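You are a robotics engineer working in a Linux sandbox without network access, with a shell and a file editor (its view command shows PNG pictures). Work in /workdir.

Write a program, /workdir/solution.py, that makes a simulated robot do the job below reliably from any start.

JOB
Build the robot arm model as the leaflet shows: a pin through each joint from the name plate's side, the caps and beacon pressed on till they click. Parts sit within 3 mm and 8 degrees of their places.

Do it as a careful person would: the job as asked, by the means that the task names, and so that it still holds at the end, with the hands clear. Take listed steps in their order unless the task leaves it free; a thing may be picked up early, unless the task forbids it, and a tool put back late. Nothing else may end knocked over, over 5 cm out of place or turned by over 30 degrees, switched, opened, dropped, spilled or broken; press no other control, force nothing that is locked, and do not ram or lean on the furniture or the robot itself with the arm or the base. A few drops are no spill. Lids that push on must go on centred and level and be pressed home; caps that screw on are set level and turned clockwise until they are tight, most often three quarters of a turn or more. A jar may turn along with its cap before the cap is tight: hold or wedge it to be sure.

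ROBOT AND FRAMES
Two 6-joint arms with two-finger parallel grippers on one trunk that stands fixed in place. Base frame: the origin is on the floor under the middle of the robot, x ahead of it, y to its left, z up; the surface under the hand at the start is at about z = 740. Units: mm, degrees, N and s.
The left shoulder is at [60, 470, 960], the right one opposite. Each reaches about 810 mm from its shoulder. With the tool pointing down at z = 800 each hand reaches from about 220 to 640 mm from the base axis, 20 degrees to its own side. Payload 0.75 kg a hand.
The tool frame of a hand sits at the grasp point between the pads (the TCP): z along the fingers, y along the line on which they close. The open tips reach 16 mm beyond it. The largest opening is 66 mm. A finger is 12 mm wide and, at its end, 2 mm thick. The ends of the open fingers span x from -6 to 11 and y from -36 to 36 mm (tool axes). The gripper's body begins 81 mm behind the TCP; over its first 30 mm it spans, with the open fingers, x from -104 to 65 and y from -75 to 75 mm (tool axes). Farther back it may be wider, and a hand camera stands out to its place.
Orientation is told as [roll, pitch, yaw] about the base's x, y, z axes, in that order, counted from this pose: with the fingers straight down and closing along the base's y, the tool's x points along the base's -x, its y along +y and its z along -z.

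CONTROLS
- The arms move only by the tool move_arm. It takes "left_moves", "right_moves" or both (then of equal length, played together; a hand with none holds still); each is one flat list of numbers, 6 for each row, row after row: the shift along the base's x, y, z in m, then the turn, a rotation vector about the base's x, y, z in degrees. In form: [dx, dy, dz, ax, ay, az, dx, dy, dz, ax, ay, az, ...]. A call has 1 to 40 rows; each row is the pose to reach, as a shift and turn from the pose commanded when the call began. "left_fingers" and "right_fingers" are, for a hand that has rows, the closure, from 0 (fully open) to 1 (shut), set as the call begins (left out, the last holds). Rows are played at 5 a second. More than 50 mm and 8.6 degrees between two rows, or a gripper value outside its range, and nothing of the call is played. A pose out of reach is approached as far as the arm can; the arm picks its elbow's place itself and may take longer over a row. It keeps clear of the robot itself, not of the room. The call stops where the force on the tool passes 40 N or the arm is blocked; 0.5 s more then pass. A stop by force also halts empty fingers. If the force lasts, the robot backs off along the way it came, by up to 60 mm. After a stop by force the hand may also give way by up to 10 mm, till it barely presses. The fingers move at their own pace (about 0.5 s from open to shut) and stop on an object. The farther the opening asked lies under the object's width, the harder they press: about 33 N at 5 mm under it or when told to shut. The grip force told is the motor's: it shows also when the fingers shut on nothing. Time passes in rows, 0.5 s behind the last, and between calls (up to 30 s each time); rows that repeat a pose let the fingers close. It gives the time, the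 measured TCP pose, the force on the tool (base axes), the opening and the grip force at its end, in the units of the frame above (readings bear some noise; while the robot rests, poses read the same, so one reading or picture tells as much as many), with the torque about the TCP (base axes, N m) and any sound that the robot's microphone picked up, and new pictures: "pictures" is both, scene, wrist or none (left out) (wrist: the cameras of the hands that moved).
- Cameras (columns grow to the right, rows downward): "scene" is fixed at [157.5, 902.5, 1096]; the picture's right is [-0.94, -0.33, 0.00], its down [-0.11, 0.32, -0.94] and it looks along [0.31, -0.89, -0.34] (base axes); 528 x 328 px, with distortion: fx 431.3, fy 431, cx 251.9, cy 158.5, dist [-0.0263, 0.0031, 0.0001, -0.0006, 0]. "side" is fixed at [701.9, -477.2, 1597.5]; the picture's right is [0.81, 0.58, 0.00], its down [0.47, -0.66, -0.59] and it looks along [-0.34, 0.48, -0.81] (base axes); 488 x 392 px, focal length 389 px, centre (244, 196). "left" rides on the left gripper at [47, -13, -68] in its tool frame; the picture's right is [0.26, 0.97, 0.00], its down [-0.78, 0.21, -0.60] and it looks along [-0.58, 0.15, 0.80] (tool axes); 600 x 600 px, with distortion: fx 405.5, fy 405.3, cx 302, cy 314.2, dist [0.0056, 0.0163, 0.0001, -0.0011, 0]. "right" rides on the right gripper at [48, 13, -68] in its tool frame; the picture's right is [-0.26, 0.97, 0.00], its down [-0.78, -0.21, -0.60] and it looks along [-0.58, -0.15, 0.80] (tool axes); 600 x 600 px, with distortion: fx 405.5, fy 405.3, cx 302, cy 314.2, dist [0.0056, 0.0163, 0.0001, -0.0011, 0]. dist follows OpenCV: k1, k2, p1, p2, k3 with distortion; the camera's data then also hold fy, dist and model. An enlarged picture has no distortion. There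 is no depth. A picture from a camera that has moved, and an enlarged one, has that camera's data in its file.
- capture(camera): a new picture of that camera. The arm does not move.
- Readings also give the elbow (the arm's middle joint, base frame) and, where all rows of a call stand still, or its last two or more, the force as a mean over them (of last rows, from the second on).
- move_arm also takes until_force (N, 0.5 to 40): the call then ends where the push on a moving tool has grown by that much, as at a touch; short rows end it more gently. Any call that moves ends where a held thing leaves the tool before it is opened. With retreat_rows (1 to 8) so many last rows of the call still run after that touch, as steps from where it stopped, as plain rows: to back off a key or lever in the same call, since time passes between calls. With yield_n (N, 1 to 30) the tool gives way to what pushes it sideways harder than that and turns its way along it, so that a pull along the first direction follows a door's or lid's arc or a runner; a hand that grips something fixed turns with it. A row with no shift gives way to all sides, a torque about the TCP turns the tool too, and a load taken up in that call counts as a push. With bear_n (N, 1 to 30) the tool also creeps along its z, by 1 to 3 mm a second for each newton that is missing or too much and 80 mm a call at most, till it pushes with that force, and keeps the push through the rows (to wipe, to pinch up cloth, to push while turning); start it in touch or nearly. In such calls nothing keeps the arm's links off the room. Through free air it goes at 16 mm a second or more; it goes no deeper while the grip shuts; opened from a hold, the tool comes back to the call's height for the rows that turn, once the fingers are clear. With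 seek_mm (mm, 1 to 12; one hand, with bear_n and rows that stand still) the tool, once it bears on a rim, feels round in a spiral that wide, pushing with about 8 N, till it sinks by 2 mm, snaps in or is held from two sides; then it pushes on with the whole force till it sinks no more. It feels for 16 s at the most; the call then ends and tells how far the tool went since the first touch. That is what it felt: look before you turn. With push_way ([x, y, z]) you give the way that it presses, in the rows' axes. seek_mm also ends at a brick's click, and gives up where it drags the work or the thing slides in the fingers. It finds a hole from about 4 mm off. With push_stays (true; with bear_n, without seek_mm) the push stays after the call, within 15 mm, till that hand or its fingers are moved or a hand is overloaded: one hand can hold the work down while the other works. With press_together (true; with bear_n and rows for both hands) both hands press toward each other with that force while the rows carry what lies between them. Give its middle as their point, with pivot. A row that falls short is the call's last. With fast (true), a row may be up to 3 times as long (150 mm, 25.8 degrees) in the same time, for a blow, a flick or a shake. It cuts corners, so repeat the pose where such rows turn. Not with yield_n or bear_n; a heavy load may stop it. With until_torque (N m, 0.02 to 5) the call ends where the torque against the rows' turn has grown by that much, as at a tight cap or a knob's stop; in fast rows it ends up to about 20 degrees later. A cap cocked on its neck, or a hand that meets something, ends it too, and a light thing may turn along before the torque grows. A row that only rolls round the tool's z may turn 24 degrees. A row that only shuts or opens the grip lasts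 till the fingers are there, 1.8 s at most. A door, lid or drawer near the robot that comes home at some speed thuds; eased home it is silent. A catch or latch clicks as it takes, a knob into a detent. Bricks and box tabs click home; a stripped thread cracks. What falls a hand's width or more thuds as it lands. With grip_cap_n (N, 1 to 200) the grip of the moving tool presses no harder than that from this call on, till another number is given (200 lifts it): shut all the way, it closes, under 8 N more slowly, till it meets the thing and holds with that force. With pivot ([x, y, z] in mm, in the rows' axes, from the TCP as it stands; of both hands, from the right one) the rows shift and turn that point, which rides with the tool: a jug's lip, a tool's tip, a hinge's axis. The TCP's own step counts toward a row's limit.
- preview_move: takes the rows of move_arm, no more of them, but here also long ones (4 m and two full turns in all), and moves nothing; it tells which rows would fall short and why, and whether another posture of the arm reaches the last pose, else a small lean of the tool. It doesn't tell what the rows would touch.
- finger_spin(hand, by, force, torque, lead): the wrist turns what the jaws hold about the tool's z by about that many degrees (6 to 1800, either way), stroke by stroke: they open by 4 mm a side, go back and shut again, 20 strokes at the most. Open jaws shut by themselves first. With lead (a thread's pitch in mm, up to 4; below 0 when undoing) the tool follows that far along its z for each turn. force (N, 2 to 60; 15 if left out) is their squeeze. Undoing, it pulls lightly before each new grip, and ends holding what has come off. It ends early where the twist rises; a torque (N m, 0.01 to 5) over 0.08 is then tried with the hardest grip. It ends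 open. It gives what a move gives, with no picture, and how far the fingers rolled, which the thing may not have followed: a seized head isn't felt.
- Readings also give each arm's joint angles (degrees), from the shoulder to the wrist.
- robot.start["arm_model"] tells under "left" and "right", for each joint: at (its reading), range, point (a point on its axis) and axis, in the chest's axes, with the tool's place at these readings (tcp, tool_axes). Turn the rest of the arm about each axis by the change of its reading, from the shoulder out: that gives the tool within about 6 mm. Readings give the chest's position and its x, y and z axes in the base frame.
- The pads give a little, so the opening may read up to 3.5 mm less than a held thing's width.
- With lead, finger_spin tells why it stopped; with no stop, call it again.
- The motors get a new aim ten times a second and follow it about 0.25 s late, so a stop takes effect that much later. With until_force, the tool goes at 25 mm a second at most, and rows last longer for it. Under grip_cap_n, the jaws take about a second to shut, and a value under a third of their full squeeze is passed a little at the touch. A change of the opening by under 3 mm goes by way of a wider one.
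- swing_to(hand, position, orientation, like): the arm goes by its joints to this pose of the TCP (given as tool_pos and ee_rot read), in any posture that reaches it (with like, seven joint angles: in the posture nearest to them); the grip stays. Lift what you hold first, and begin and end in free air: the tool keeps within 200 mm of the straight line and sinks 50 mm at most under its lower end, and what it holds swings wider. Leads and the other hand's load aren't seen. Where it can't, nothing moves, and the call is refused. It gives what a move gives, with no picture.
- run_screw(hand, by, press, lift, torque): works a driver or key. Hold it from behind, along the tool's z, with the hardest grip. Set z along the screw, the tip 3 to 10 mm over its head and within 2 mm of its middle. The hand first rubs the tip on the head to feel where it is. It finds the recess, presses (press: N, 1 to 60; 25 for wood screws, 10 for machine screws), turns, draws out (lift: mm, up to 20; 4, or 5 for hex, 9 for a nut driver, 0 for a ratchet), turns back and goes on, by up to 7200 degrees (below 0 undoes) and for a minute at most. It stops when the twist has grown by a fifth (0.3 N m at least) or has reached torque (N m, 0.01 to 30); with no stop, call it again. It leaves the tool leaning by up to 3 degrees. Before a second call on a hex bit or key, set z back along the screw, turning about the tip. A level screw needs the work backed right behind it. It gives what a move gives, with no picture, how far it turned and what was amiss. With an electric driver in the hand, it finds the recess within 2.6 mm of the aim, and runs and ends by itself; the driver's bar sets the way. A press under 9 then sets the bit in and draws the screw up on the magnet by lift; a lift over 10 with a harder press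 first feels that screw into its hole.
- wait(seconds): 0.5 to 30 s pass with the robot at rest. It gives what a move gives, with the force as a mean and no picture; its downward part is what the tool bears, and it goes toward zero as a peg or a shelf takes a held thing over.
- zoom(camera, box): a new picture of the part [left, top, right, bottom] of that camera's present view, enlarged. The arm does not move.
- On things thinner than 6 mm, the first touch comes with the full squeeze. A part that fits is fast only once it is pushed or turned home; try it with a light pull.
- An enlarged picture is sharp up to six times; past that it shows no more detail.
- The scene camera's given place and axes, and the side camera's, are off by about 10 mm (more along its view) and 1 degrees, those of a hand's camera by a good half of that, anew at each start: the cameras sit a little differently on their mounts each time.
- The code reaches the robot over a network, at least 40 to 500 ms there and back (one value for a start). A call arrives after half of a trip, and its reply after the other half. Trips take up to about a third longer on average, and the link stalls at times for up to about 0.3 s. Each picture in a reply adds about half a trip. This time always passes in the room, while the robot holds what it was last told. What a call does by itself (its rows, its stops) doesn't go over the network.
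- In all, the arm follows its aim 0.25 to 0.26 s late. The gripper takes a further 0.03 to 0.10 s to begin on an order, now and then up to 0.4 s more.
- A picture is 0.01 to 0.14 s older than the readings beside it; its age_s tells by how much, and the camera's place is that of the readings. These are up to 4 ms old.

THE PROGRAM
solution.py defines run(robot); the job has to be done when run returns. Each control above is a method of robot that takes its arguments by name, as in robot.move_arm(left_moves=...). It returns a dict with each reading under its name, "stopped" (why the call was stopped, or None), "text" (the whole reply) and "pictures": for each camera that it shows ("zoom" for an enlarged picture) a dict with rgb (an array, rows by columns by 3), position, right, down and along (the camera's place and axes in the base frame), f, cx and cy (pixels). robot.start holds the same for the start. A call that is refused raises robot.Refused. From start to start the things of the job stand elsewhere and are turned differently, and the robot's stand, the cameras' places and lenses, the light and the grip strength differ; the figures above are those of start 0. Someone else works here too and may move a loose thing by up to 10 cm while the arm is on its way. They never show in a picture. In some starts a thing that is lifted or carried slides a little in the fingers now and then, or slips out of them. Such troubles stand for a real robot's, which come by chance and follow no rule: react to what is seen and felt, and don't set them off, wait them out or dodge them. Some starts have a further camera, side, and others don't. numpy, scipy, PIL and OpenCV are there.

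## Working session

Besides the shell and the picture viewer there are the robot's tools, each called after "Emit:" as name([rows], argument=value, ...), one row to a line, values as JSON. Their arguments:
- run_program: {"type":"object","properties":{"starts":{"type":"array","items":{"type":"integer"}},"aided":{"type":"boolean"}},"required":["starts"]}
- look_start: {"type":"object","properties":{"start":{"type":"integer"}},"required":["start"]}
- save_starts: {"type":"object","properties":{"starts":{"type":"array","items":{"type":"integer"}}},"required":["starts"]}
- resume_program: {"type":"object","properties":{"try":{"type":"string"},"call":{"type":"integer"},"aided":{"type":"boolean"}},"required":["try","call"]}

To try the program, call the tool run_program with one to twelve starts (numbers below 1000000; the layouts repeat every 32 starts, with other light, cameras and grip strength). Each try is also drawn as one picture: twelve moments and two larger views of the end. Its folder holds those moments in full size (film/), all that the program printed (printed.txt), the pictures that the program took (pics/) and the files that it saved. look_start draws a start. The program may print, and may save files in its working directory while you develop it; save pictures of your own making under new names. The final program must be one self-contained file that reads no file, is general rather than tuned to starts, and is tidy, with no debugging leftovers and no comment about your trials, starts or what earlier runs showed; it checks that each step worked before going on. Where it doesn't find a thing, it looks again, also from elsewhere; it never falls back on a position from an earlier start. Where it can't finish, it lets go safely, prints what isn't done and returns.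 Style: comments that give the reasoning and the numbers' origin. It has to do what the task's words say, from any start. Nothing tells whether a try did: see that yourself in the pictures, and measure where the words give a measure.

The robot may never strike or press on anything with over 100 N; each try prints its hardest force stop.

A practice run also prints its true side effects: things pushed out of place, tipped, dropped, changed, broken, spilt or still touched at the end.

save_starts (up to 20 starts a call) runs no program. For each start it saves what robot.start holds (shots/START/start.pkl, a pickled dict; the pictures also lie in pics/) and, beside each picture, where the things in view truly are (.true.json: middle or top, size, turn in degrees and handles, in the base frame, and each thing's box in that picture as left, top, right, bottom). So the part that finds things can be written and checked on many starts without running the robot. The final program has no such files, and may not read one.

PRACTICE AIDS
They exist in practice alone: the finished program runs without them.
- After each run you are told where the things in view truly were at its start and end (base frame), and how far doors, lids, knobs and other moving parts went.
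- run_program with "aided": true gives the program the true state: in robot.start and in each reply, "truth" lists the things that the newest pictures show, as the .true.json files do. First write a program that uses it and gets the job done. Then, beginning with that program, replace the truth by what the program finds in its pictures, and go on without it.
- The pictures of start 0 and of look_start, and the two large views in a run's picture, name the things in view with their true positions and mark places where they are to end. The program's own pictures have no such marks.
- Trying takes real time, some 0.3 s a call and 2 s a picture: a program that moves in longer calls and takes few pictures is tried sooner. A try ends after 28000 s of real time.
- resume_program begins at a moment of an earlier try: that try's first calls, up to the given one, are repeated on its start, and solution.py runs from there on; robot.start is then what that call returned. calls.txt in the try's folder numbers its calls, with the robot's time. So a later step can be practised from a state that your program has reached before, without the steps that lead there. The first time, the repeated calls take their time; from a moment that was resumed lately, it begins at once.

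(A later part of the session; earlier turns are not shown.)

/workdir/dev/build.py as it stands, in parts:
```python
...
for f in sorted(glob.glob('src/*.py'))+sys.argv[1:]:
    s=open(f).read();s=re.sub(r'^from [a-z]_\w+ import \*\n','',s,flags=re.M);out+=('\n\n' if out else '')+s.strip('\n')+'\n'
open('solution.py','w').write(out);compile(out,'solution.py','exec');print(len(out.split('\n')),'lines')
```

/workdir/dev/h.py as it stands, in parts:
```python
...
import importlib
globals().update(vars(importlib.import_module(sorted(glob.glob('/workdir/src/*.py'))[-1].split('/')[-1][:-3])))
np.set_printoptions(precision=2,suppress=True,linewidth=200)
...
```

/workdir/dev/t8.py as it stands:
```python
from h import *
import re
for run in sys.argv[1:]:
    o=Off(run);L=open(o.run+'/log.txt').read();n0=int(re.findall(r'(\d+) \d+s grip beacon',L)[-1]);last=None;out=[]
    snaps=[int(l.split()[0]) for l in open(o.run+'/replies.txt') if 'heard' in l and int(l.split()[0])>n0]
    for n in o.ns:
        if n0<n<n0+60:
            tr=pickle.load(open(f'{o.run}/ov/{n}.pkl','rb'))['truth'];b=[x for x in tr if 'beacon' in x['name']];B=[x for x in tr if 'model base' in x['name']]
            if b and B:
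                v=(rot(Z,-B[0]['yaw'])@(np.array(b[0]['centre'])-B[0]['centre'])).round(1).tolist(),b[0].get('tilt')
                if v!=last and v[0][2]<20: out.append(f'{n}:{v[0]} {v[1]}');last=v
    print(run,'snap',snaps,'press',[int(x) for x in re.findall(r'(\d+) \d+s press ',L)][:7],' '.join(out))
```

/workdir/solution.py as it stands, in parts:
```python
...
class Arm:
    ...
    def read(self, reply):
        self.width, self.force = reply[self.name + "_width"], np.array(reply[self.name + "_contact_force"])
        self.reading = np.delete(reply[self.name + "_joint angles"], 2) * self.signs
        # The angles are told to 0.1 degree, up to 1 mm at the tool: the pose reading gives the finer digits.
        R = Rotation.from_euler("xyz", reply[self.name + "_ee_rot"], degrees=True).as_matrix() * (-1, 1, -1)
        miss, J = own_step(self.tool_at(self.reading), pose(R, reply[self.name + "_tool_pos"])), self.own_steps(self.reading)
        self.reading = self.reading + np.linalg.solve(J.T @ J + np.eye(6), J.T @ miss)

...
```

```bash
cd /workdir && cat src/f_job.py
```

```text
from e_plan import *


# ----------------------------------------------------------------------------
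# The job.
# ----------------------------------------------------------------------------

# Views of the left hand (eye, target, roll) that cover its half of the table twice over; mirrored for the right.
SURVEY = [((280, 130, 1170), (380, 20, 740), 50), ((260, 130, 1160), (310, 80, 740), 60), ((250, 70, 1090), (400, -20, 740), 85),
          ((300, 120, 1170), (640, 0, 790), 50), ((420, 190, 1110), (420, 0, 740), -40), ((400, 260, 1160), (450, 260, 740), -60),
          ((440, 300, 1140), (600, 330, 740), 15), ((330, 230, 1170), (430, 220, 740), 40), ((280, 350, 1170), (330, 350, 740), 30)]
HIDDEN, MISSING, SEEN = range(3)   # what a picture says of a thing; of two pictures the higher counts
CAPPED = 47.0   # from a pin's head to the top of its cap, once that has clicked


class Job:
    def __init__(self, robot):
        self.rig, self.kit = Rig(robot), Kit()
        self.belief, self.planner = Belief(self.kit, self.rig.arms), Planner(self.kit, self.rig.arms)
        self.parked = set()
        self.doubtful = set()   # things that may not be where they are taken to be
        self.unclicked = {*self.kit.caps, self.kit.beacon}
        self.shifted = set()    # parts that were put aside before their turn
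        self.offered = set()    # parts that have been at their seats
        self.located = set()    # things that have been looked for on their own
        self.base_place = None  # the base's pose when it had been slid to where it is worked on

    def say(self, *words):#DEV
        pass#DEV
    step = trial = say#DEV

    # Getting about

    def back_out(self, arm):
        """Straight out of a tight place, as far as the arm reaches."""
        goal, arm.way_out = arm.way_out, None
        if goal is not None:
            if not arm.held and arm.width < arm.opening - 3:
                self.rig.grip(arm, arm.opening)
            stops = [between(arm.tool, goal, share) for share in (1, 0.8, 0.6, 0.4, 0.2)]
            self.rig.line(arm, next((T for T in stops if arm.joints_for(T, 4)[1] < np.inf), arm.tool), 9)

    def park(self, arm):
        self.back_out(arm)
        if arm not in self.parked:
            aside = pose(np.diag([-1.0, 1, -1]), (280, 450 * arm.side, 1080))
            self.rig.travel(arm, self.planner.route(arm, aside, arm.width))
            self.parked.add(arm)

    def go(self, arm, goal, width=None, alone=True):
        """Takes a hand to a pose; if `alone`, the other one first gets out of its way."""
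        if alone:
            self.park(self.rig.other(arm))
        self.back_out(arm)
        route = self.planner.route(arm, goal, max(arm.width, width or 0))
        self.parked.discard(arm)
        self.rig.travel(arm, route, width)

    # Looking

    def picture(self, arm, round_about=None):
        """A hand camera's whole view, or the 150 mm round about a point, enlarged."""
        robot, corner, size = self.rig.robot, np.zeros(2), SIZE
        if round_about is not None:
            lens, point = robot.start["pictures"][arm.name], apply(inv(arm.tool @ arm.mount), round_about)
            scale = lens["f"] / max(point[2], 50)
            size = min(round(150 * scale), SIZE)
            corner = np.clip(point[:2] * scale + (lens["cx"], lens["cy"]) - size / 2, 0, SIZE - size).round()
        first = arm.white is None
        picture = Picture(arm, robot.zoom(camera=arm.name, box=[int(v) for v in (*corner, *corner + size)])["pictures"]["zoom"])
        if first:
            self.belief.observe(picture, arm.jaws, 0.1)
        picture.blank_hands(self.rig.other(arm))
        return picture

    def study(self, picture, *wanted):
        """Learns from all that a picture shows, the largest things first.  Returns a verdict on each wanted thing."""
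        belief, verdicts = self.belief, dict.fromkeys(wanted, HIDDEN)
        self.last = picture, {}#DEV
        for thing in sorted(self.planner.others(self.kit.leaflet), key=lambda t: -t.shape.radius):
            keen = any(thing in (t, t.chain[-1]) for t in wanted)
            if keen or norm(thing.middle - picture.pose[:3, 3]) < 0.8 * picture.f:
                if keen and len(thing.rests) > 1 and not thing.parent:
                    belief.reconsider(picture, thing)
                score = belief.observe(picture, thing, 0.3 if not keen else 0.12 if thing.mate else 0.05, keen)
                self.last[1][thing] = score#DEV
                if score is not None and score > belief.LIKELY:
                    verdicts[thing] = SEEN
                elif score is not None and belief.share_shown(picture, thing) > (0.3 if keen else 0.6):
                    verdicts[thing] = MISSING
                    self.doubtful |= {thing} if score < 0.17 and not thing.parent else set()
        return [verdicts[thing] for thing in wanted]

    def look(self, arm, *wanted, point=None, blind=False):
        """Whether the first wanted thing is seen (or, if `blind` will do, hidden) and none is missing.

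        The hand's own camera tells, and the other's too if that watches a point.
        """
        picture, helper = self.picture(arm), self.rig.other(arm)
        verdicts = self.study(picture, *wanted)
        if point is not None and helper not in self.parked:
            before = wanted[0].local
            verdicts = np.maximum(verdicts, self.study(self.picture(helper, point), *wanted))
            if differ(before, wanted[0].local, 2.5, 6):   # the second view alone does not tell how far along its line of sight
                self.belief.observe(picture, wanted[0], 0.12)
        return MISSING not in verdicts and (blind or verdicts[0] == SEEN)

    def watch(self, arm, point, *things):
        """Brings the free hand to where it sees the other one's work from aside; a single camera judges depth poorly."""
        other = self.rig.other(arm)
        with contextlib.suppress(Trouble):
            self.go(arm, self.planner.viewpoint(point, 260, [arm], things, [(other.tool @ other.mount)[:3, 3]])[1], OPEN, alone=False)

    def views(self, point, distance, count, *things):
        """Pictures of a place from different sides."""
        eyes = []
        for _ in range(count):
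            arm, tool = self.planner.viewpoint(point, distance, [arm for arm in self.rig.arms if not arm.held], things, eyes)
            self.go(arm, tool, OPEN)
            eyes.append((tool @ arm.mount)[:3, 3])
            yield self.picture(arm)

    def survey(self, astray=0.0):
        pictures = []
        self.empty_hands()
        for arm in self.rig.arms:
            mirror = np.array([1, arm.side, 1])
            for eye, target, roll in SURVEY:
                with contextlib.suppress(Trouble):
                    eye = eye + astray * RANDOM.uniform((-0.5, -0.5, -1), (1, 1, 0))
                    self.go(arm, facing(arm, eye * mirror, target * mirror, roll * arm.side), OPEN)
                    pictures.append(self.picture(arm))
        return pictures

    def take_stock(self):
        """Finds all things; the base comes first, since it calibrates both arms against each other."""
        kit, belief = self.kit, self.belief
        for arm in self.rig.arms:
            self.rig.regain_aim(arm)
        for astray in (0, 40, 60):
            pictures = self.survey(astray)
            if any(belief.find(kit.base, [picture], 15, 5) for picture in pictures):
                break
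        else:
            raise Trouble("the base is not to be seen")
        for picture in pictures:
            belief.observe(picture, kit.base, 0.4)
        belief.find_leaflet(kit.leaflet, pictures)
        for thing in (kit.finger_tray, kit.pin_tray, *kit.cradles, kit.shoulder, kit.forearm, kit.upper_arm, kit.head,
                      kit.ring, kit.cube, kit.beacon, kit.motor, kit.weight):
            if thing in kit.cradles:
                if not kit.cradles[thing][0].known:
                    self.locate(kit.cradles[thing][0])
                self.put_in_tray(thing)
            else:
                score = (#DEV
                belief.find_anyhow(thing, pictures)
                )#DEV
                self.say("found", thing.name, round(100 * score), thing.known and (thing.middle.round(), thing.pose[2, :3].round(2)))#DEV
            for picture in pictures if thing.known else ():
                belief.observe(picture, thing, 0.4)
        for part in kit.parts:
            if part.known and not part.parent:
                belief.settle(part)

    def confirm(self, thing, pictures, point=None):
        """Whether two close views from different sides show a thing where it is taken to be; they are added to `pictures`."""
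        belief, views = self.belief, []
        with contextlib.suppress(Trouble):
            for picture in self.views(thing.middle if point is None else point, 230 + thing.shape.radius, 2, thing):
                views.append(picture)
                self.study(picture, thing)
        pictures += views
        self.doubtful.discard(thing)
        self.say("confirm", thing.name, thing.middle.round(), thing.pose[2, :3].round(2), [round(100 * belief.agreement(p, thing)) for p in views])#DEV
        return bool(views) and np.mean([belief.agreement(picture, thing) for picture in views]) > (0.52 if thing.mate else belief.SURE)

    def seen_seated(self, part):
        short = max(part.short, 0) if part.parent is part.mate else 0
        self.belief.put(part, part.mate, part.goal @ shift(z=short), (0.5, 0.5, 3), 1.5, part.goal)
        return self.confirm(part, [], apply(part.pose, part.shape.high * Z)) and (self.locked(part) or self.sits(part))

    def locate(self, thing):
        """Finds a thing: where it was, round about there, in its seat, in its tray, and at last anywhere on the table."""
        kit, belief, pictures = self.kit, self.belief, []

        def found_near(views):
            return self.confirm(thing, views) or belief.find_anyhow(thing, views) and self.confirm(thing, views)

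        self.located.add(thing)
        self.say("locate", thing.name)#DEV
        if thing.mate and thing.parent is thing.mate:
            return self.seen_seated(thing) or self.lose(thing)
        self.doubtful.discard(thing)
        before = thing.parent, thing.local
        if thing.known:
            belief.shake(thing, (5, 5, 1), (1, 1, 5))
            if found_near(pictures):
                if not (thing in self.offered and kit.base in thing.mate.chain and self.sits(thing)):
                    return
        if thing in self.offered and kit.base in thing.mate.chain and self.seen_seated(thing):
            return
        if thing in kit.cradles:
            self.put_in_tray(thing)
            if self.confirm(thing, pictures):
                return
        thing.parent, thing.local = (None, None) if thing.mate else before
        if not (belief.find_anyhow(thing, pictures + self.survey(40)) and found_near([])):
            thing.parent, thing.local = (None, None) if thing.mate else before
            if before[1] is not None:   # it may have been knocked over
                thing.allow_any_rest()
            raise Trouble(f"the {thing.name} is not to be found")

    def put_in_tray(self, part):
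        tray, cradle = self.kit.cradles[part]
        self.belief.put(part, tray, tray.pose @ cradle, 1, 2)

    def locked(self, part):
        return part in self.kit.locks and self.kit.locks[part] not in self.undone

    def sits(self, part):
        """Whether a part is in its seat, with a margin on what the job allows.  A pin has yet to be pushed home with its cap."""
        off = own_step(part.twin_near(part.goal, part.pose), part.pose)
        self.say("sits", part.name, off)#DEV
        short = 5 if part in self.unclicked else 14 if self.kit.cap_of.get(part) in self.unclicked else 2.2
        return norm(off[:2]) < 2.5 and off[2] < short and norm(off[3:]) < (12 if part in self.unclicked else 6.5)

    def lose(self, part):
        """Takes it that a part, and all that it carries, is loose and may have fallen."""
        for thing, where in [(t, t.pose) for t in self.kit.parts if part in t.chain]:
            self.belief.put(thing, None, where, 2, 3)
            thing.allow_any_rest()
            self.doubtful.add(thing)
            if thing in (*self.kit.caps, self.kit.beacon):
                self.unclicked.add(thing)

    def inspect(self):
        """Looks the model over from several sides; a part that is missing or out of its seat has to be fitted again."""
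        base, belief = self.kit.base, self.belief
        scores, in_place = {part: [] for part in self.kit.parts if base in part.chain}, []
        if not scores:
            return
        belief.loosen(base)
        for part in scores:
            belief.shake(part, (0.5, 0.5, 2), 1, part.goal)
        for picture in self.views(apply(base.pose, (30, 0, 90)), 270, 4):
            self.study(picture, base)
            in_place.append(belief.agreement(picture, base))
            for part, seen in scores.items():
                seen += [belief.match(picture, part).score] if belief.share_shown(picture, part) > 0.3 else []
        if np.mean(in_place) < belief.SURE:
            self.doubtful.add(base)
            raise Trouble("the model is not where it was")
        for part, seen in scores.items():
            suspect = max(seen, default=1) < 0.28 or not (self.locked(part) or self.sits(part))
            if base in part.chain and suspect and not self.seen_seated(part):
                self.say("UNSEAT", part.name, seen)#DEV
                self.lose(part)

    # Handling

    def reach_for(self, thing, leg, alone=True):
        """Brings the open fingers round a thing, looking at it on the way; returns the pose that they were to take."""
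        arm, grasp, root = leg.arm, leg.grasp, thing.chain[-1]

        def tool(back):
            return thing.twin_near(thing.pose, leg.first @ inv(grasp.tool)) @ grasp.tool @ shift(z=-back)

        self.go(arm, tool(STAND_OFF), grasp.opening, alone)
        arm.way_out, arm.opening = tool(STAND_OFF), grasp.opening
        for back, pace in ((26, 12), (0, 6)):
            self.belief.shake(thing if root in self.rig.arms else root, (1.5, 1.5, 0.3), (0.5, 0.5, 2))
            if not self.look(arm, thing) or differ(tool(0), leg.first, 14, 8) and root not in self.rig.arms:
                self.doubtful |= {thing, root} if root not in self.rig.arms else set()
                raise Trouble(f"the {thing.name} is not where it was")
            if back and gap(arm.tool, tool(STAND_OFF))[0] > 6:
                self.rig.line(arm, tool(STAND_OFF))
            self.rig.line(arm, tool(back), pace)
        for _ in range(2):
            if gap(arm.tool, tool(0))[0] > 1.3:
                self.rig.line(arm, tool(0))
        arm.way_out = tool(STAND_OFF)
        return tool(0)

    def grip(self, thing, leg, alone=True):
        meant = self.reach_for(thing, leg, alone)
        self.rig.grip(leg.arm, 0)
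< truncated lines 288-380 >
...)

    def draw_nearer(self, part):
        """The pads have more friction on a part than the table has, so it follows fingertips that bear on it."""
        self.doubtful.add(part)
        leg, way = self.planner.stroke(part)
        arm, bearing = leg.arm, moved(self.reach_for(part, leg), -10 * Z)
        self.rig.line(arm, bearing, 3, free=False)
        self.say("stroke", arm.force, own_step(bearing, arm.tool))#DEV
        self.rig.line(arm, moved(bearing, way), 5, bearing, free=False)
        self.say("stroke", arm.force, own_step(moved(bearing, way), arm.tool))#DEV
        self.belief.put(part, None, moved(part.pose, way), (10, 10, 1), (1, 1, 10))
        arm.way_out = arm.tool @ shift(z=-STAND_OFF)

    def place_base(self):
        """Slides the base, which is too heavy to lift, to where both hands can work on it."""
        base, planner = self.kit.base, self.planner
        self.empty_hands()
        path, blockers = planner.base_way()
        planner.base_path = path[2::3]
        self.say("base way", apply(path[-1], base.shape.middle)[:2], heading(path[-1][:, 0]), [b.name for b in blockers])#DEV
        if blockers:
            return self.move_aside(blockers[0])
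        while len(path) and differ(base.pose, path[-1], 8, 4):
            handle, leg, count = planner.drag(path)
            if not count:   # the work is then tried where the base stands
                break
            arm = leg.arm
            self.grip(handle, leg)
            hold = inv(base.pose) @ arm.tool
            for k, goal in enumerate(path[:count], 1):
                if k in (20, 40, count) or differ(base.pose, goal, 40, 20):
                    grip = level(inv(base.pose) @ arm.tool @ inv(hold)) @ hold
                    try:
                        self.rig.line(arm, goal @ grip, 8, free=False)
                    finally:
                        arm.way_out = arm.tool @ shift(z=-STAND_OFF)
                        self.belief.put(base, None, level(arm.tool @ inv(grip), TABLE), (2, 2, 0.3), (0.3, 0.3, 6), handle.pose)
                    if not self.look(arm, base):
                        raise Trouble("the base has not followed the hand")
                    self.say("drag", k, own_step(goal, base.pose), arm.force, arm.width)#DEV
            self.back_out(arm)
            self.belief.put(base, None, level(base.pose, TABLE), (2, 2, 0.1), (0.05, 0.05, 2))
            self.look(arm, base)
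            path = path[count:]
        self.base_place, planner.base_path = base.pose, []
        self.locate(base)

    # Fitting

    def poke(self, thing, arms):
        """Sets the fingertips against a round part in its seat and eases it home; the hand stays there."""
        leg = self.planner.poke(thing, arms)
        arm = leg.arm

        def tool(short):
            return thing.twin_near(thing.goal, leg.first @ inv(leg.grasp.tool)) @ shift(z=short) @ leg.grasp.tool

        start = tool(thing.short) @ shift(z=-STAND_OFF)
        self.go(arm, start, leg.grasp.opening, alone=len(arms) > 1)
        arm.way_out, arm.opening = start, leg.grasp.opening
        self.look(arm, thing, thing.mate)
        self.rig.line(arm, tool(thing.short + 6))
        self.look(arm, thing, thing.mate)
        self.say("poke", thing.name, thing.short, angle(leg.first[:3, 2], -Z))#DEV
        self.rig.line(arm, tool(-0.5), 2, free=False)
        self.belief.loosen(self.kit.base)
        return arm

    def press_down(self, arm):
        """Pushes till a click is heard, with 28 N at most.  The arm is a spring of 0.5 to 1.3 N/mm: pressing is aiming lower."""
        aim, clicks = arm.tool, self.rig.clicks
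        for lower in (8, 6, 5, 5, 5, 5):
            if self.rig.clicks == clicks and arm.force[2] < 28:
                start, aim = aim, moved(aim, -lower * Z)
                self.rig.line(arm, aim, 3, start, free=False)
                self.say("press", lower, arm.force, self.rig.clicks - clicks)#DEV
        self.rig.relax(arm)
        self.say("eased", arm.force)#DEV
        self.belief.shake(self.kit.base, (4, 4, 0), (0, 0, 2))

    def insert(self, leg):
        """Lines a held part up with its seat by eye, and feeds it in by steps, watching whether it goes."""
        arm, part, kit, rig = leg.arm, leg.arm.held, self.kit, self.rig
        gate, hover = apply(part.goal, part.tip + part.depth * Z), norm(leg.station.away)
        end = 3 if part is kit.beacon else 1.5 if part in kit.pins + kit.caps else 0.5   # the rest is pressed, or falls
        # A finger that rubs its slot's inner wall drags the head down and onto itself, and locks; the outer wall gives way.
        outward = 1.2 * (part in kit.fingers)

        def tool(short):
            return moved(part.twin_near(part.goal, leg.last @ part.local) @ inv(part.local), part.goal[:3, :3] @ (outward, 0, short))

        def measure(mm, degrees):
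            """How far the part's tip is off its line, how far short of its seat, and how the part is tilted."""
            self.see_in_hand(arm, mm, degrees, part.mate, point=gate)
            T = inv(part.goal) @ part.twin_near(part.pose, part.goal)
            x, y, z = apply(T, part.tip) - part.tip
            self.say("at", np.array([x, y, z]), rotvec(T), arm.force)#DEV
            return math.hypot(x - outward, y) if z > part.depth - 22 else 0, z, angle(T[:3, 2], Z)   # deep in, the tip is hidden

        def feed(radius):
            for _ in range(5):
                rig.line(arm, tool(part.depth + 5), 6)
                aside, left, tilt = measure(0.3, 0.7)
                if aside < 1.5:
                    break
            # From here on the line is kept: the mate gives way to the part, and to keep following it would bend the model over.
            seated, stalls = tool(0), 0
            while left > end + 1.5 and aside < 6 and stalls < 3:
                step, axis = left - end if left < end + 16 else 12, part.goal[:3, 2]
                start = moved(seated, axis * (axis @ (arm.tool - seated)[:3, 3]))
                rig.wiggle(arm, start, moved(start, -step * axis), radius)
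                self.belief.loosen(kit.base)
                before, (aside, left, tilt) = left, measure(0.8, 2)
                if tilt > 3.5 and (part in kit.links or part in kit.pins and left > 10):   # it has turned in the fingers, and would wedge
                    seated, tilt = tool(0), 0
                if before - left < 0.6 * step:   # the joints' friction may swallow a step, but on the rim or cocked it is a jam
                    stalls += 3 if abs(left - part.depth + 0.5) < 1.5 or tilt > (3.5 if part in kit.fingers else 7) else 1
                    seated = seated if part in kit.fingers else between(seated, tool(0), 0.7)
            # A finger that is well in slides home by itself; the name plate wedges in its slot if it is let go leaning far.
            return aside < 6 and left < (32 if part in kit.fingers else min(end + 4, part.depth - 2.5)) and (tilt < 5.5 or part is not kit.name_plate)

        clicks = rig.clicks
        self.offered.add(part)
        self.go(arm, tool(hover))
        self.watch(rig.other(arm), gate, part, part.mate)
        measure(2, 5)
        upright = inv(kit.base.pose) @ part.goal
        if part in kit.caps:   # the pin slides at a touch, so the other hand has to back it
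            self.poke(kit.pin_of[part], [rig.other(arm)])
            measure(0.3, 0.7)
        self.trial(arm, part, tool, measure, hover)#DEV
        for radius in (1.0, 1.0, 1.5, 1.5, 2.0):
            arm.way_out = tool(hover)
            if feed(radius):
                break
            self.say("STUCK")#DEV
            if part in kit.links and part.short < part.depth - 5:   # pulled out askew, it would take the model along
                rig.wiggle(arm, tool(part.short), tool(part.depth), 1.0)
            self.back_out(arm)
            self.belief.loosen(kit.base)
            measure(2, 5)
        else:
            raise Trouble(f"the {part.name} does not go into its seat")
        bent = (part.goal - kit.base.pose @ upright)[:3, 3]
        if part in kit.pins and norm(bent) > 5:   # let go now, the model would spring back and fling the pin out
            self.say("BENT", bent)#DEV
            rig.line(arm, moved(arm.tool, -0.8 * bent), 1.5, free=False)
            self.belief.loosen(kit.base)
            measure(0.8, 2)
        if part is kit.beacon and rig.clicks == clicks:
            self.press_down(arm)
        if rig.clicks > clicks:
            self.unclicked.discard(part)
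        self.belief.put(part, part.mate, part.twin_near(part.pose, part.goal), 0, 0)
        arm.held = None
        self.let_go(arm)
        self.back_out(rig.other(arm))
        self.belief.loosen(kit.base)
        self.belief.shake(part, (1, 1, 3), 3, part.goal)
        if not (self.look(arm, part, point=gate) and self.sits(part)):
            raise Trouble(f"the {part.name} does not sit right")

    def press_on(self, part):
        """A cap is squeezed on against its pin's head, which puts no load on the model; the beacon is pushed down."""
        rig, clicks = self.rig, self.rig.clicks
        if part is self.kit.beacon:
            arm = self.poke(part, rig.arms)
            self.press_down(arm)
            self.belief.shake(part, (0.5, 0.5, 2), 1, part.goal)
            home = self.look(arm, part, part.mate) and part.short < 1   # a click that falls between two calls goes unheard
        else:
            pin = self.kit.pin_of[part]
            bottom = apply(inv(pin.pose) @ part.pose, part.shape.high * Z)[2]
            legs, _ = self.planner.carry(pin, pinches(pin.shape.high[2], bottom), [Station(pin.pose, 0 * Z)], lift=0)
            if not legs:
                raise Trouble(f"no hand gets at the {part.name}")
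            arm = legs[0].arm
            self.reach_for(pin, legs[0])
            rig.grip(arm, 0)
            home = CAPPED - 4 < arm.width < CAPPED - 0.9   # the pads give by some 1.4 mm
            self.say("pinched", arm.width)#DEV
        self.say("pressed", part.name, rig.clicks - clicks)#DEV
        if home or rig.clicks > clicks:
            self.unclicked.discard(part)
        self.back_out(arm)
        self.belief.loosen(self.kit.base)
        self.look(arm, part)
        if part in self.unclicked:
            raise Trouble(f"the {part.name} has not clicked")

    def advance(self, part):
        """Takes the next step toward having a part fitted."""
        planner = self.planner
        self.empty_hands(but=part)
        if part.parent is part.mate:
            return self.press_on(part)
        if not part.known:
            if part in self.located:
                self.uncover(part)
            return self.locate(part)
        if not part.parent and self.shift_one_of(planner.walled_in(part)) is not None:
            return
        legs = [] if planner.lying_on(part) else planner.way_to_seat(part)
        self.say("plan", part.name, legs and planner.cost, [(l.arm.name, l.grasp.width, round(angle(l.first[:3, 2], -Z)), round(angle(l.last[:3, 2], -Z))) for l in legs])#DEV
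        if legs:
            if not legs[0].arm.held:
                self.take_hold(part, legs[0])
            if not legs[0].station:
                self.go(legs[0].arm, legs[0].last)
                self.see_in_hand(legs.pop(0).arm, 2, 5)
                self.take_hold(part, legs[0])
            (self.insert if legs[0].station.mate else self.lay_down)(legs[0])
        elif part.parent in self.rig.arms:
            self.put_aside(part.parent)
        elif part not in self.located:
            self.locate(part)
        elif any(planner.grips(part, planner.seat(part), arm) for arm in self.rig.arms):
            self.move_aside(part)
        else:
            self.base_place, planner.work_place = None, RANDOM.normal(WORK_PLACE, WORK_LEEWAY / 2)

    def regroup(self):
        """After a setback: notes what has slipped out of the fingers, and gets both hands out of tight places."""
        self.rig.note(self.rig.robot.wait(seconds=0.5))
        for arm in self.rig.arms:
            if arm.slipped:
                thing, arm.held = arm.held, None
                self.belief.put(thing, None, thing.lying(thing.rests[0], thing.middle), 0, 0)
                self.lose(thing)
            self.back_out(arm)

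    @property
    def undone(self):
        return [part for part in self.kit.parts if part.parent is not part.mate or part in self.unclicked]

    def build(self):
        steps, setbacks = collections.Counter(), collections.Counter()
        shaken = at_model = inspected = False
        while self.undone or self.rig.pops or not inspected:
            if self.rig.pops:
                hands = self.rig.pops.pop()
                fast = [t for t in (*self.kit.caps, self.kit.beacon) if t.parent is t.mate]
                self.unclicked.update(sorted(fast, key=lambda t: norm(t.middle - hands).min())[:1])
            part = (self.undone or [self.kit.base])[0]
            steps[part] += 1
            if steps[part] > 36:
                raise Trouble(f"it gets no further with the {part.name}")
            self.step(part, shaken)#DEV
            self.doubtful -= {arm.held for arm in self.rig.arms}
            try:
                if shaken:
                    self.regroup()
                    self.empty_hands(but=part if setbacks[part] % 3 else None)   # every third time with a fresh grip
                    if at_model:
                        self.locate(self.kit.base)
                        self.inspect()
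                    if setbacks[part] > 1 and self.base_place is not None and differ(self.kit.base.pose, self.base_place, 25, 12):
                        self.base_place = None
                    shaken = at_model = False
                elif self.doubtful:
                    self.locate(min(self.doubtful, key=self.kit.things.index))
                elif self.base_place is None:
                    self.place_base()
                elif self.undone:
                    inspected = False
                    self.advance(part)
                else:
                    self.inspect()
                    inspected = True
            except Trouble as trouble:
                self.say("TROUBLE", trouble)#DEV
                shaken = True
                setbacks[part] += 1
                at_model |= any(norm((arm.tool[:3, 3] - self.kit.base.middle) * (1, 1, 0.5)) < 160 for arm in self.rig.arms)

    def stand_clear(self):
        for step in (self.regroup, self.empty_hands, *(functools.partial(self.park, arm) for arm in self.rig.arms * 2)):
            with contextlib.suppress(Trouble):
                step()


def run(robot):
    job = Job(robot)
    try:
        job.take_stock()
        job.build()
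    except Exception as error:   # whatever the cause, the hands still have to let go and stand clear
        print(f"Stopped: {error}.")
    job.stand_clear()
    print("Not fitted: " + ", ".join(part.name for part in job.undone) if job.undone else "The model is built.")
```

```bash
cd /workdir && sed -n 284,384p src/f_job.py; cat dev/tr2.py; cat /tmp/t8.py
```

```text
    def grip(self, thing, leg, alone=True):
        meant = self.reach_for(thing, leg, alone)
        self.rig.grip(leg.arm, 0)
        self.say("grip", thing.name, own_step(leg.arm.tool, meant), leg.arm.width)#DEV
        if not -4 < leg.arm.width - leg.grasp.width < 0.5 + leg.grasp.slack:
            self.doubtful.add(thing)
            raise Trouble(f"the fingers shut to {leg.arm.width:.0f} mm on the {thing.name}")
        return meant

    def take_hold(self, thing, leg):
        """Picks a thing up, or takes it from the other hand."""
        arm, other = leg.arm, self.rig.other(leg.arm)
        meant = self.grip(thing, leg, alone=not other.held)
        squared = stepped(arm.tool, own_step(arm.tool, meant) * (1, 0, 1, 0, 1, 0))   # the pads centre and square what they grip
        self.belief.put(thing, arm, squared @ inv(meant) @ thing.pose, 0.3 + leg.grasp.slack / 4, 0.7 + leg.grasp.slack, arm.pads)
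        arm.held, arm.way_out = thing, None
        if other.held:
            other.held = None
            self.let_go(other)
        else:
            self.rig.line(arm, moved(arm.tool, 50 * Z))

    def let_go(self, arm):
        """The fingers first open just enough to free the thing, so that it cannot spring away if it is under strain."""
        if arm.held:
            self.belief.put(arm.held, None, arm.held.pose, 2, 3)
        arm.held, arm.way_out = None, arm.tool @ shift(z=-STAND_OFF)
        self.rig.grip(arm, arm.width + 3.5 if arm.width + 7 < arm.opening else arm.opening)
        self.back_out(arm)

    def see_in_hand(self, arm, mm, degrees, *more, point=None):
        """Measures how a thing is held, allowing that it has slid so far in the fingers."""
        self.belief.shake(arm.held, (mm, mm / 8, mm), (degrees / 8, degrees, degrees / 8), arm.pads)
        if not self.look(arm, arm.held, *more, point=point, blind=True):
            raise Trouble(f"the {arm.held.name}{' or its place' * len(more)} is not to be seen")

    def lay_down(self, leg):
        arm, thing = leg.arm, leg.arm.held

        def tool(above):
            return moved(thing.twin_near(leg.station.pose, leg.last @ thing.local) @ inv(thing.local), above * Z)

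        self.go(arm, tool(50))
        with contextlib.suppress(Trouble):
            self.see_in_hand(arm, 2, 5)
        arm.way_out = tool(50)
        self.rig.line(arm, tool(0.3), 6, free=False)
        self.let_go(arm)
        if not self.look(arm, thing):
            self.doubtful.add(thing)

    def put_aside(self, arm):
        """Lays down what a hand holds, however it holds it."""
        thing, planner = arm.held, self.planner
        with contextlib.suppress(Trouble):
            self.see_in_hand(arm, 2, 5)
        askew = [rot(Y, lean) @ thing.pose[:3, :3] for lean in (-40, 0, 40)]
        for apart, rests, above in ((APART, None, 0), (0, None, 0), (0, None, 6), (0, askew, 0), (0, askew, 20)):
            for leg in planner.carry(thing, choice_of_grasps(thing), planner.free_stations(thing, apart, rests, above))[0]:
                self.lay_down(leg)
                if rests or above:
                    self.lose(thing)
                return
        raise Trouble(f"there is no place to lay down the {thing.name}")

    def empty_hands(self, but=None):
        for arm in self.rig.arms:
            if arm.held not in (None, but):
                self.put_aside(arm)

    def move_aside(self, thing):
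        """Moves a loose part to a free place; where that cannot be done yet, a part that hinders it."""
        for part in self.planner.lying_on(thing) or [thing, *self.planner.loose_parts(thing)[:2]]:
            for leg in self.planner.way_aside(part):
                self.say("aside", part.name, leg.arm.name, leg.grasp.slack)#DEV
                self.take_hold(part, leg)
                return self.put_aside(leg.arm)
        self.draw_nearer(thing)

    def shift_one_of(self, parts):
        """Puts aside the first of these parts that a hand gets at, each only once; returns where it lay."""
        for part in parts:
            for leg in self.planner.way_aside(part) if part not in self.shifted else ():
                spot = part.middle
                self.say("shift", part.name)#DEV
                self.take_hold(part, leg)
                self.shifted.add(part)
                self.put_aside(leg.arm)
                return spot

    def uncover(self, part):
        """A part that is nowhere to be seen may lie under another."""
        loose = [t for t in self.planner.others() if t.mate and not t.parent]
        spot = self.shift_one_of(sorted(loose, key=lambda t: -t.shape.radius))
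        if spot is not None:
            self.belief.put(part, None, part.lying(part.rests[0], spot), 2, 3)

    def draw_nearer(self, part):
        """The pads have more friction on a part than the table has, so it follows fingertips that bear on it."""
        self.doubtful.add(part)
def _trial(s, arm, part, tool, measure, hover):
    kit, rig = s.kit, s.rig
    if part not in (kit.weight, kit.beacon, kit.motor) or part in s.__dict__.setdefault('tried', set()): return
    s.tried.add(part); arm.way_out = tool(hover)
    for radius in np.random.default_rng(s.px.n).permutation([0.0, 0.5, 1.0] * (2 if part is kit.motor else 4)):
        for _ in range(5):
            rig.line(arm, tool(part.depth + 5), 6)
            aside, left, tilt = measure(0.3, 0.7)
            if aside < 1.5: break
        a = (inv(part.goal) @ part.pose)[:3, 3]; way = arm.way.copy(); T0 = arm.tool; R = part.goal[:3, :3]
        seated, axis = tool(0), part.goal[:3, 2]
        start = moved(seated, axis * (axis @ (arm.tool - seated)[:3, 3]))
        rig.wiggle(arm, start, moved(start, -(left - part.depth + 5) * axis), radius)
        d = (arm.tool - T0)[:3, 3] @ R + a
        s.belief.loosen(kit.base)
        aside, left, tilt = measure(0.8, 2)
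        s.say('TRIAL', part.name, radius, int(left < part.depth - 2), a, d, way[:3], left)
        rig.line(arm, tool(hover), 9); s.belief.loosen(kit.base)
        if left >= part.depth - 2: measure(2, 5)
    measure(2, 5)
Dev.trial = _trial
import glob,re,numpy as np
np.set_printoptions(precision=2,suppress=True,linewidth=200)
D={}
for run in sorted(glob.glob('/workdir/runs/050*')):
    for m in re.finditer(r'TRIAL (\w+) ([\d.]+) (\d) \[(.*?)\] \[(.*?)\] \[(.*?)\] ([-\d.]+)',open(run+'/log.txt').read()):
        D.setdefault(m[1],[]).append(np.r_[float(m[2]),int(m[3]),np.array(m[4].split(),float),np.array(m[5].split(),float),np.array(m[6].split(),float),float(m[7]),int(run[-3:])])
for k,v in D.items():
    v=np.array(v);print(k,{int(r):f'{int(v[v[:,-1]==r,1].sum())}' for r in np.unique(v[:,-1])})
    for r in (0,.5,1):
        w=v[v[:,0]==r];ok=w[:,1]>0
        print(' r',r,ok.sum(),'/',len(w),'start ok',w[ok,2:5].mean(0),'fail',w[~ok,2:5].mean(0) if (~ok).any() else '','end ok',w[ok,5:8].mean(0),w[ok,5:8].std(0),'fail',w[~ok,5:8].mean(0) if (~ok).any() else '')
    for wy in sorted(set(map(tuple,v[:,9:11]))):
        w=v[(v[:,9:11]==wy).all(1)];print('   way',np.array(wy),int(w[:,1].sum()),'/',len(w),end=';')
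    a=np.hypot(v[:,2],v[:,3]);print([f'{int(v[(a>=l)&(a<l+.5),1].sum())}/{((a>=l)&(a<l+.5)).sum()}' for l in (0,.5,1)])
```

```bash
cd /workdir && cat src/c_arm.py; grep -n "#DEV" src/[a-e]_*.py; cat dev/lint.py; cat dev/go
```

```text
from b_parts import *


# ----------------------------------------------------------------------------
# The arms.  Link lengths and ranges are those of robot.start["arm_model"].
# ----------------------------------------------------------------------------

UPPER_LINK, FORE_LINK, HAND_LINK = np.array([59.5, 0, 300]), 300.0, 199.7
OPEN = 66.0
PAD = 2.5   # the pads' middle, along the tool's x
# Ranges in use: inside the joints' own, and clear of the stretched elbow (11.2) and the straight wrist (0).
LOWEST, HIGHEST = np.array([-100, -60, 21, -168, 9, -169]), np.array([100, 69.3, 160, 168, 120, 169])
# A finger in tool axes, y counted from its pad outward; fitted to the hand cameras' pictures of it.
FINGER = np.array([(8.81, -0.12, 17.67), (8.81, 1.55, 17.67), (-1.12, -0.12, 16.74), (-1.12, 1.55, 16.74),
                   (20.3, 6.41, -42.52), (20.3, 29.48, -42.52), (-24.24, 6.41, -46.7), (-24.24, 29.48, -46.7)])
# The fingers' rail, the wrist, the motor's housing and the camera: spans in tool axes, and a size of ball to fill them with.
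HAND_BODY = [((-30, 30), (-75, 75), (-115, -81), 15), ((-35, 35), (-35, 35), (-225, -115), 30),
             ((-104, -30), (-25, 25), (-160, -95), 18), ((30, 66), (-35, 35), (-110, -58), 13)]


def fingers_at(width):
    return [(FINGER + (0, width / 2, 0)) * (1, s, 1) for s in (1, -1)]


class Trouble(Exception):
    """A step did not go as meant."""


def spins(axis, degrees):
    """Rotation matrices about y (axis 1) or z (axis 2) for an array of angles."""
    a = np.radians(degrees)
    i, j = (2, 0) if axis == 1 else (0, 1)
    R = np.zeros(np.shape(a) + (3, 3))
    R[..., axis, axis], R[..., i, i], R[..., j, j], R[..., j, i], R[..., i, j] = 1, np.cos(a), np.cos(a), np.sin(a), -np.sin(a)
    return R


def squared_up(R):
    U, _, V = np.linalg.svd(R)
    return U @ V


class Arm:
    """One arm: its geometry, where it truly is, and what its friction is doing."""

    def __init__(self, name):
        self.name = name
        self.side = s = 1 if name == "left" else -1
        self.signs = np.array([-s, 1, 1, -s, 1, -s])
        self.shoulder = np.array([60, 470 * s, 960])
        # The camera's place on the hand by design; each start's own is found from the fingers in its picture.
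        self.design_mount = pose(squared_up(np.c_[[.256 * s, .967, 0], [-.776, .205 * s, -.597], [-.577, .152 * s, .802]]),
                                 (47.3, -12.5 * s, -68))
        self.mount = self.design_mount
        self.offsets = np.zeros(6)   # true joint angles less their readings
        self.usual = np.zeros(6)     # the part of the offsets that is the same in all postures
        self.white = None            # gains that take the colour cast out of this hand's pictures
        self.jaws = Thing(name + " jaws", Shape(fingers_at(OPEN + 0.1), spacing=1), ("black",))
        self.chain = [self]
        self.reading, self.width, self.force = None, OPEN, np.zeros(3)
        self.aim = None              # the joint angles commanded, None when unknown
        self.way = np.zeros(6)       # per joint, -1 to 1: on which side of its friction the command stands
        self.trim = np.zeros((2, 6))
        self.held = None
        self.carried_width = OPEN    # the opening when the hand last came through free air
        self.opening = OPEN          # how far the fingers have room to open where they are
        self.way_out = None          # the pose to which the hand backs out of a tight place

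    def frames(self, q):
        """Elbow, wrist and tool pose for (arrays of) joint angles."""
        q = np.asarray(q, float)
        upper = spins(2, q[..., 0]) @ spins(1, q[..., 1])
        fore = upper @ spins(1, q[..., 2])
        elbow = self.shoulder + upper @ UPPER_LINK
        wrist = elbow + fore[..., 2] * FORE_LINK
        T = np.zeros(q.shape[:-1] + (4, 4))
        T[..., :3, :3] = fore @ spins(2, q[..., 3]) @ spins(1, q[..., 4]) @ spins(2, q[..., 5])
        T[..., :3, 3], T[..., 3, 3] = wrist + T[..., :3, 2] * HAND_LINK, 1
        return elbow, wrist, T

    def tool_at(self, q):
        return self.frames(q)[2]

    def joints_for(self, T, leeway=0.0):
        """True joint angles for (arrays of) tool poses, and how awkward each is (inf: out of range by over `leeway`)."""
        w = T[..., :3, 3] - T[..., :3, 2] * HAND_LINK - self.shoulder
        link, crank = norm(UPPER_LINK), math.atan2(UPPER_LINK[0], UPPER_LINK[2])
        cos = np.clip((norm(w) ** 2 - link ** 2 - FORE_LINK ** 2) / (2 * link * FORE_LINK), -1, 1)
        bend = np.arccos(cos)
        lean = np.arctan2(norm(w[..., :2]), w[..., 2]) - np.arctan2(FORE_LINK * np.sin(bend), link + FORE_LINK * cos)
        waist = np.arctan2(w[..., 1], w[..., 0])
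        M = np.swapaxes(spins(2, np.degrees(waist)) @ spins(1, np.degrees(lean + bend)), -1, -2) @ T[..., :3, :3]
        q = np.degrees(np.stack([waist, lean - crank, bend + crank, np.arctan2(M[..., 1, 2], M[..., 0, 2]),
                                 np.arccos(np.clip(M[..., 2, 2], -1, 1)), np.arctan2(M[..., 2, 1], -M[..., 2, 0])], -1))
        room = np.minimum(q - self.offsets - LOWEST, HIGHEST - q + self.offsets)
        awkward = (np.clip(1 - room / (10, 8, 25, 60, 22, 15), 0, 1) ** 2).sum(-1) * 4
        return q, np.where(room.min(-1) > -leeway, awkward, np.inf)

    def own_steps(self, q):
        """Steps of the tool in its own axes, for a degree of each joint."""
        T, *others = self.tool_at(q + 0.01 * np.eye(7, 6, -1))
        return np.array([own_step(T, other) for other in others]).T / 0.01

    @property
    def q(self):
        return self.reading + self.offsets

    @property
    def tool(self):
        return self.tool_at(self.q)

    pose = tool

    @property
    def pads(self):
        return self.tool @ shift(PAD, 0, 10)

    @property
    def slipped(self):
        """Whether what it held has gone.  In a tight place the fingers may then have shut on something else."""
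        return self.held and self.width < (1 if self.way_out is None else max(1, self.carried_width - 4))

    def read(self, reply):
        self.width, self.force = reply[self.name + "_width"], np.array(reply[self.name + "_contact_force"])
        self.reading = np.delete(reply[self.name + "_joint angles"], 2) * self.signs
        # The angles are told to 0.1 degree, up to 1 mm at the tool: the pose reading gives the finer digits.
        R = Rotation.from_euler("xyz", reply[self.name + "_ee_rot"], degrees=True).as_matrix() * (-1, 1, -1)
        miss, J = own_step(self.tool_at(self.reading), pose(R, reply[self.name + "_tool_pos"])), self.own_steps(self.reading)
        self.reading = self.reading + np.linalg.solve(J.T @ J + np.eye(6), J.T @ miss)

    def lead(self, q, way):
        """By how much the command has to stand ahead of the joints to move them in the given ways.

        Each joint sags under its load, and friction is a dead band about that.  The shoulder's is by far the
        widest: some 20 mm at the tool.  The figures are fitted to free moves; `trim` follows this robot's own.
        """
        elbow, wrist, tool = self.frames(q + 0.01 * np.eye(7, 6, -1))
        height = 1.3 * elbow[:, 2] + 3.05 * wrist[:, 2] + tool[:, 2, 3] - 7 * tool[:, 2, 0]
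        load = (height[1:] - height[0]) / 0.01
        band = (0.13, 0.405 + 0.0187 * abs(load[1]), 0.375, 0.115, 0.17, 0.16) + self.trim[1]
        return load * (0, 0.036, 0.019, 0.132, 0.065, 1.08) + self.trim[0] + way * band

    def learn_friction(self, travel):
        """Only a joint that has just slid tells of its friction, and as each move bears 0.6 mm of noise, little at a time."""
        miss = np.clip(self.aim - self.reading - self.lead(self.q, self.way), -0.6, 0.6)
        self.trim = self.trim + (travel * self.way > 0.5) * miss * (0.01, 0.06, 0.02, 0.01, 0.01, 0.01) * [np.ones(6), self.way]

    def commands(self, path):
        """Commands that make the joints follow a path.  A joint turns back only where that is worth it."""
        rows, turned_at = [], self.q
        for q in path:
            travel = q - turned_at
            going = (travel * self.way > 0) | (np.abs(travel) > (0.04, 0.06, 0.1, 0.1, 0.1, 0.1))
            self.way, turned_at = np.where(going, np.sign(travel), self.way), np.where(going, q, turned_at)
            rows.append(q - self.offsets + self.lead(q, self.way))
        return rows


class Rig:
    """The link to the robot."""

    def __init__(self, robot):
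        self.robot = robot
        self.left, self.right = self.arms = Arm("left"), Arm("right")
        self.clicks = 0
        self.pops = []   # where the two hands were whenever something was heard to come off
        self.note(robot.start)

    def other(self, arm):
        return self.right if arm is self.left else self.left

    def note(self, reply):
        for arm in self.arms:
            arm.read(reply)
        sounds = reply["text"].partition("heard:")[2][:80]
        self.clicks += "snap" in sounds or "click" in sounds
        if "pop" in sounds:
            self.pops.append([arm.tool[:3, 3] for arm in self.arms])
        return reply

    def regain_aim(self, arm):
        """Rows count from the commanded pose, which is unknown at the start and after a stop; a swing sets it."""
        arm.way = np.zeros(6)
        aim = arm.reading + arm.lead(arm.q, arm.way)
        T = arm.tool_at(aim)
        angles = Rotation.from_matrix(T[:3, :3] * (-1, 1, -1)).as_euler("xyz", degrees=True)
        try:
            self.note(self.robot.swing_to(hand=arm.name, position=T[:3, 3].tolist(), orientation=angles.tolist(),
                                          like=np.insert(aim * arm.signs, 2, 0).tolist()))
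        except self.robot.Refused:
            pass   # the aim is near enough for `trim` to take up the rest
        arm.aim = aim

    def send(self, arm, commands, width=None, free=True):
        """Play joint commands; `width` is the opening to take as they begin, `free` that nothing is touched."""
        aims, before = [arm.aim], arm.reading
        for command in commands:
            tools = arm.tool_at(np.linspace(aims[-1], command, 9))
            mm, degrees = 8 * np.max([gap(A, B) for A, B in zip(tools, tools[1:])], axis=0)
            aims += list(np.linspace(aims[-1], command, int(max(mm / 46, degrees / 8)) + 2)[1:])
        for first in range(1, len(aims), 40):
            start = arm.tool_at(arm.aim)
            rows = [np.r_[(T - start)[:3, 3] / 1000, rotvec(T @ inv(start))] for T in arm.tool_at(aims[first:first + 40])]
            order = {arm.name + "_moves": np.ravel(rows).tolist()}
            if width is not None:
                order[arm.name + "_fingers"] = float(np.clip(1 - width / OPEN, 0, 1))
            reply = self.note(self.robot.move_arm(**order))
            arm.aim = aims[first:first + 40][-1]
            if reply["stopped"] or "commanded pose is now" in reply["text"]:
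                for either in self.arms:
                    self.regain_aim(either)
                raise Trouble(f"the {arm.name} arm was stopped: {reply['stopped'] or 'out of reach'}")
            if arm.slipped:
                raise Trouble(f"the {arm.held.name} has slipped out of the fingers")
        if free:
            arm.learn_friction(arm.reading - before)

    def follow(self, arm, path, width=None, free=True):
        commands = arm.commands(path)
        self.send(arm, commands + commands[-1:], width, free)

    def travel(self, arm, corners, width=None):
        """At full pace through a series of joint angles, easing in and out."""
        first, last = corners[1] - corners[0], corners[-2] - corners[-1]
        eased = [corners[-1] + last * min(share, share * 12 / (norm(last) + 1e-6)) for share in (0.4, 0.2, 0.07, 0)]
        self.follow(arm, [corners[0] + first * min(0.2, 2 / (norm(first) + 1e-6)), *corners[1:-1], *eased], width)
        arm.carried_width = arm.width

    def trace(self, arm, poses, free):
        path, awkward = arm.joints_for(np.array(poses), 5)
        if np.abs(np.diff([arm.q, *path], axis=0)).max() > 25 or np.isinf(awkward[-1]):
            raise Trouble(f"the {arm.name} arm cannot go straight there")
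        self.follow(arm, path, free=free)

    def line(self, arm, goal, pace=8.0, start=None, free=True):
        """Straight to a pose at about `pace` mm a row, easing off at the end; from `start`, if the hand is a little off it."""
        start = arm.tool if start is None else start
        mm, degrees = gap(start, goal)
        shares = np.sin(np.linspace(0, math.pi / 2, int(max(mm / pace, degrees / 4) * 1.3) + 3))
        self.trace(arm, [between(start, goal, share) for share in shares], free)

    def wiggle(self, arm, start, goal, radius):
        """Slowly along a line, circling round it: so a part works its way in where it would stick on a chamfer."""
        across = turn_onto(Z, (goal - start)[:3, 3])
        shares = np.linspace(0, 1, int(1.5 * gap(start, goal)[0]) + 7)
        self.trace(arm, [moved(between(start, goal, share), across @ rot(Z, 60 * k) @ X * radius * min(1, 8 * share, 5 - 5 * share))
                         for k, share in enumerate(shares)], False)

    def relax(self, arm):
        """Takes the push off a hand without drawing it back: each joint's command goes to the middle of its friction."""
        arm.way = np.zeros(6)
        self.grip(arm, None)

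    def grip(self, arm, width):
        """Open or shut the fingers with the arm standing still."""
        arm.way = arm.way * np.where(np.abs(arm.way) == 1, (1, 0.7, 0.7, 1, 1, 1), 1)
        self.send(arm, [arm.reading + arm.lead(arm.q, arm.way)] * 4, width, free=False)
src/d_see.py:211:    log=[];strays=[];rivals=[]#DEV
src/d_see.py:353:                self.strays.append((thing.name, round(100 * fit.score), own_step(fit.pose, wider.pose)))#DEV
src/d_see.py:436:            self.rivals.append((thing.name, first.score, rival.score, gap(first.pose, thing.twin_near(rival.pose, first.pose))))#DEV
src/d_see.py:438:                self.strays.append(("RIVAL " + thing.name, round(100 * first.score), own_step(first.pose, rival.pose)))#DEV
src/d_see.py:467:                    self.log.append((thing.name,spot,views[0],fit,score))#DEV
src/d_see.py:471:        self.score = best[0]#DEV
src/e_plan.py:408:        self.cost = [round(float(w[1]), 1) for w in ways]#DEV
import dis,builtins,sys,types,re
src=open('/workdir/solution.py').read();G={};exec(compile(src,'solution.py','exec'),G)
attrs=set(re.findall(r'(?:def |self\.|arm\.)(\w+)(?=\(self|\(s,|\(s\)|[\w., ]* = )',src))
def walk(c):
    for i in dis.get_instructions(c):
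        if i.opname in('LOAD_GLOBAL',) and i.argval not in G and not hasattr(builtins,i.argval): print('undefined',i.argval,c.co_name)
    for k in c.co_consts:
        if isinstance(k,types.CodeType): walk(k)
walk(compile(src,'solution.py','exec'))
for o,a in set(re.findall(r'\b(self|rig|planner|belief|kit|arm|part|thing|leg|grasp)\.(\w+)',src)):
    if a not in attrs and a not in('step','log'): print('attr?',o,a)
for n in set(re.findall(r'def (\w+)',src))|set(re.findall(r'^([A-Z_]+)\b',src,re.M)):
    if len(re.findall(r'\b'+n+r'\b',src))<2: print('unused',n)
#!/bin/bash
# go maxshake maxcalls [run:n ...] : build for resuming (calls counted from there); with no run, from scratch
cd /workdir
A=$1; B=$2; shift 2; R="["
for x in "$@"; do R="$R\"$(ls -d /workdir/runs/${x%:*} | head -1)/ck/${x#*:}.pkl\","; done
sed -i "s#^RESUME.*#RESUME = $R]; MAXSHAKE = $A; MAXCALL = $B#" dev/s1.py; python dev/build.py dev/wrap.py dev/s1.py
python dev/lint.py | grep -v "attr?\|__getattr__"
```

```bash
cd /workdir && cat > dev/final.py <<'EOF'
"""builds the clean solution.py"""
import glob,re,os
os.chdir('/workdir')
out=''
for f in sorted(glob.glob('src/*.py')):
    s=open(f).read();s=re.sub(r'^from [a-z]_\w+ import \*\n','',s,flags=re.M);out+=('\n\n' if out else '')+s.strip('\n')+'\n'
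out=''.join(l for l in out.splitlines(True) if not l.rstrip().endswith('#DEV'))
out=re.sub(r'\n\n\n+(?= )','\n\n',out)
out=re.sub(r'\n\n\n\n+','\n\n\n',out)
open('solution.py','w').write(out);compile(out,'solution.py','exec');print(len(out.split('\n')),'lines')
EOF
python dev/final.py && python dev/lint.py; grep -n "DEV\|open(\|pickle\|print(" solution.py; python -m pyflakes solution.py 2>/dev/null | head; sed -n 1,60p solution.py
```

```text
2400 lines
attr? belief SURE
attr? self SURE
attr? self GOOD
attr? belief LIKELY
attr? self LIKELY
2397:        print(f"Stopped: {error}.")
2399:    print("Not fitted: " + ", ".join(part.name for part in job.undone) if job.undone else "The model is built.")
import collections
import contextlib
import functools
import itertools
import math

import cv2
import numpy as np
from scipy.spatial import ConvexHull, cKDTree
from scipy.spatial.distance import cdist
from scipy.spatial.transform import Rotation

# ----------------------------------------------------------------------------
# Poses: 4 x 4 matrices in mm; angles are in degrees unless said otherwise.
# ----------------------------------------------------------------------------

X, Y, Z = np.eye(3)


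def norm(v):
    return np.linalg.norm(v, axis=-1)


def unit(v):
    v = np.asarray(v, float)
    return v / np.maximum(norm(v), 1e-12)[..., None]


def rot(axis, degrees):
    return cv2.Rodrigues(unit(axis) * math.radians(degrees))[0]


def rotvec(R):
    return Rotation.from_matrix(R[:3, :3]).as_rotvec(degrees=True)


def pose(R=None, p=(0, 0, 0)):
    T = np.eye(4)
    if R is not None:
        T[:3, :3] = R
    T[:3, 3] = p
    return T


def shift(x=0.0, y=0.0, z=0.0):
    return pose(p=(x, y, z))


def moved(T, by):
    return pose(T[:3, :3], T[:3, 3] + by)


def inv(T):
    return pose(T[:3, :3].T, -T[:3, :3].T @ T[:3, 3])


def apply(T, points):
    return np.asarray(points, float) @ T[:3, :3].T + T[:3, 3]
```

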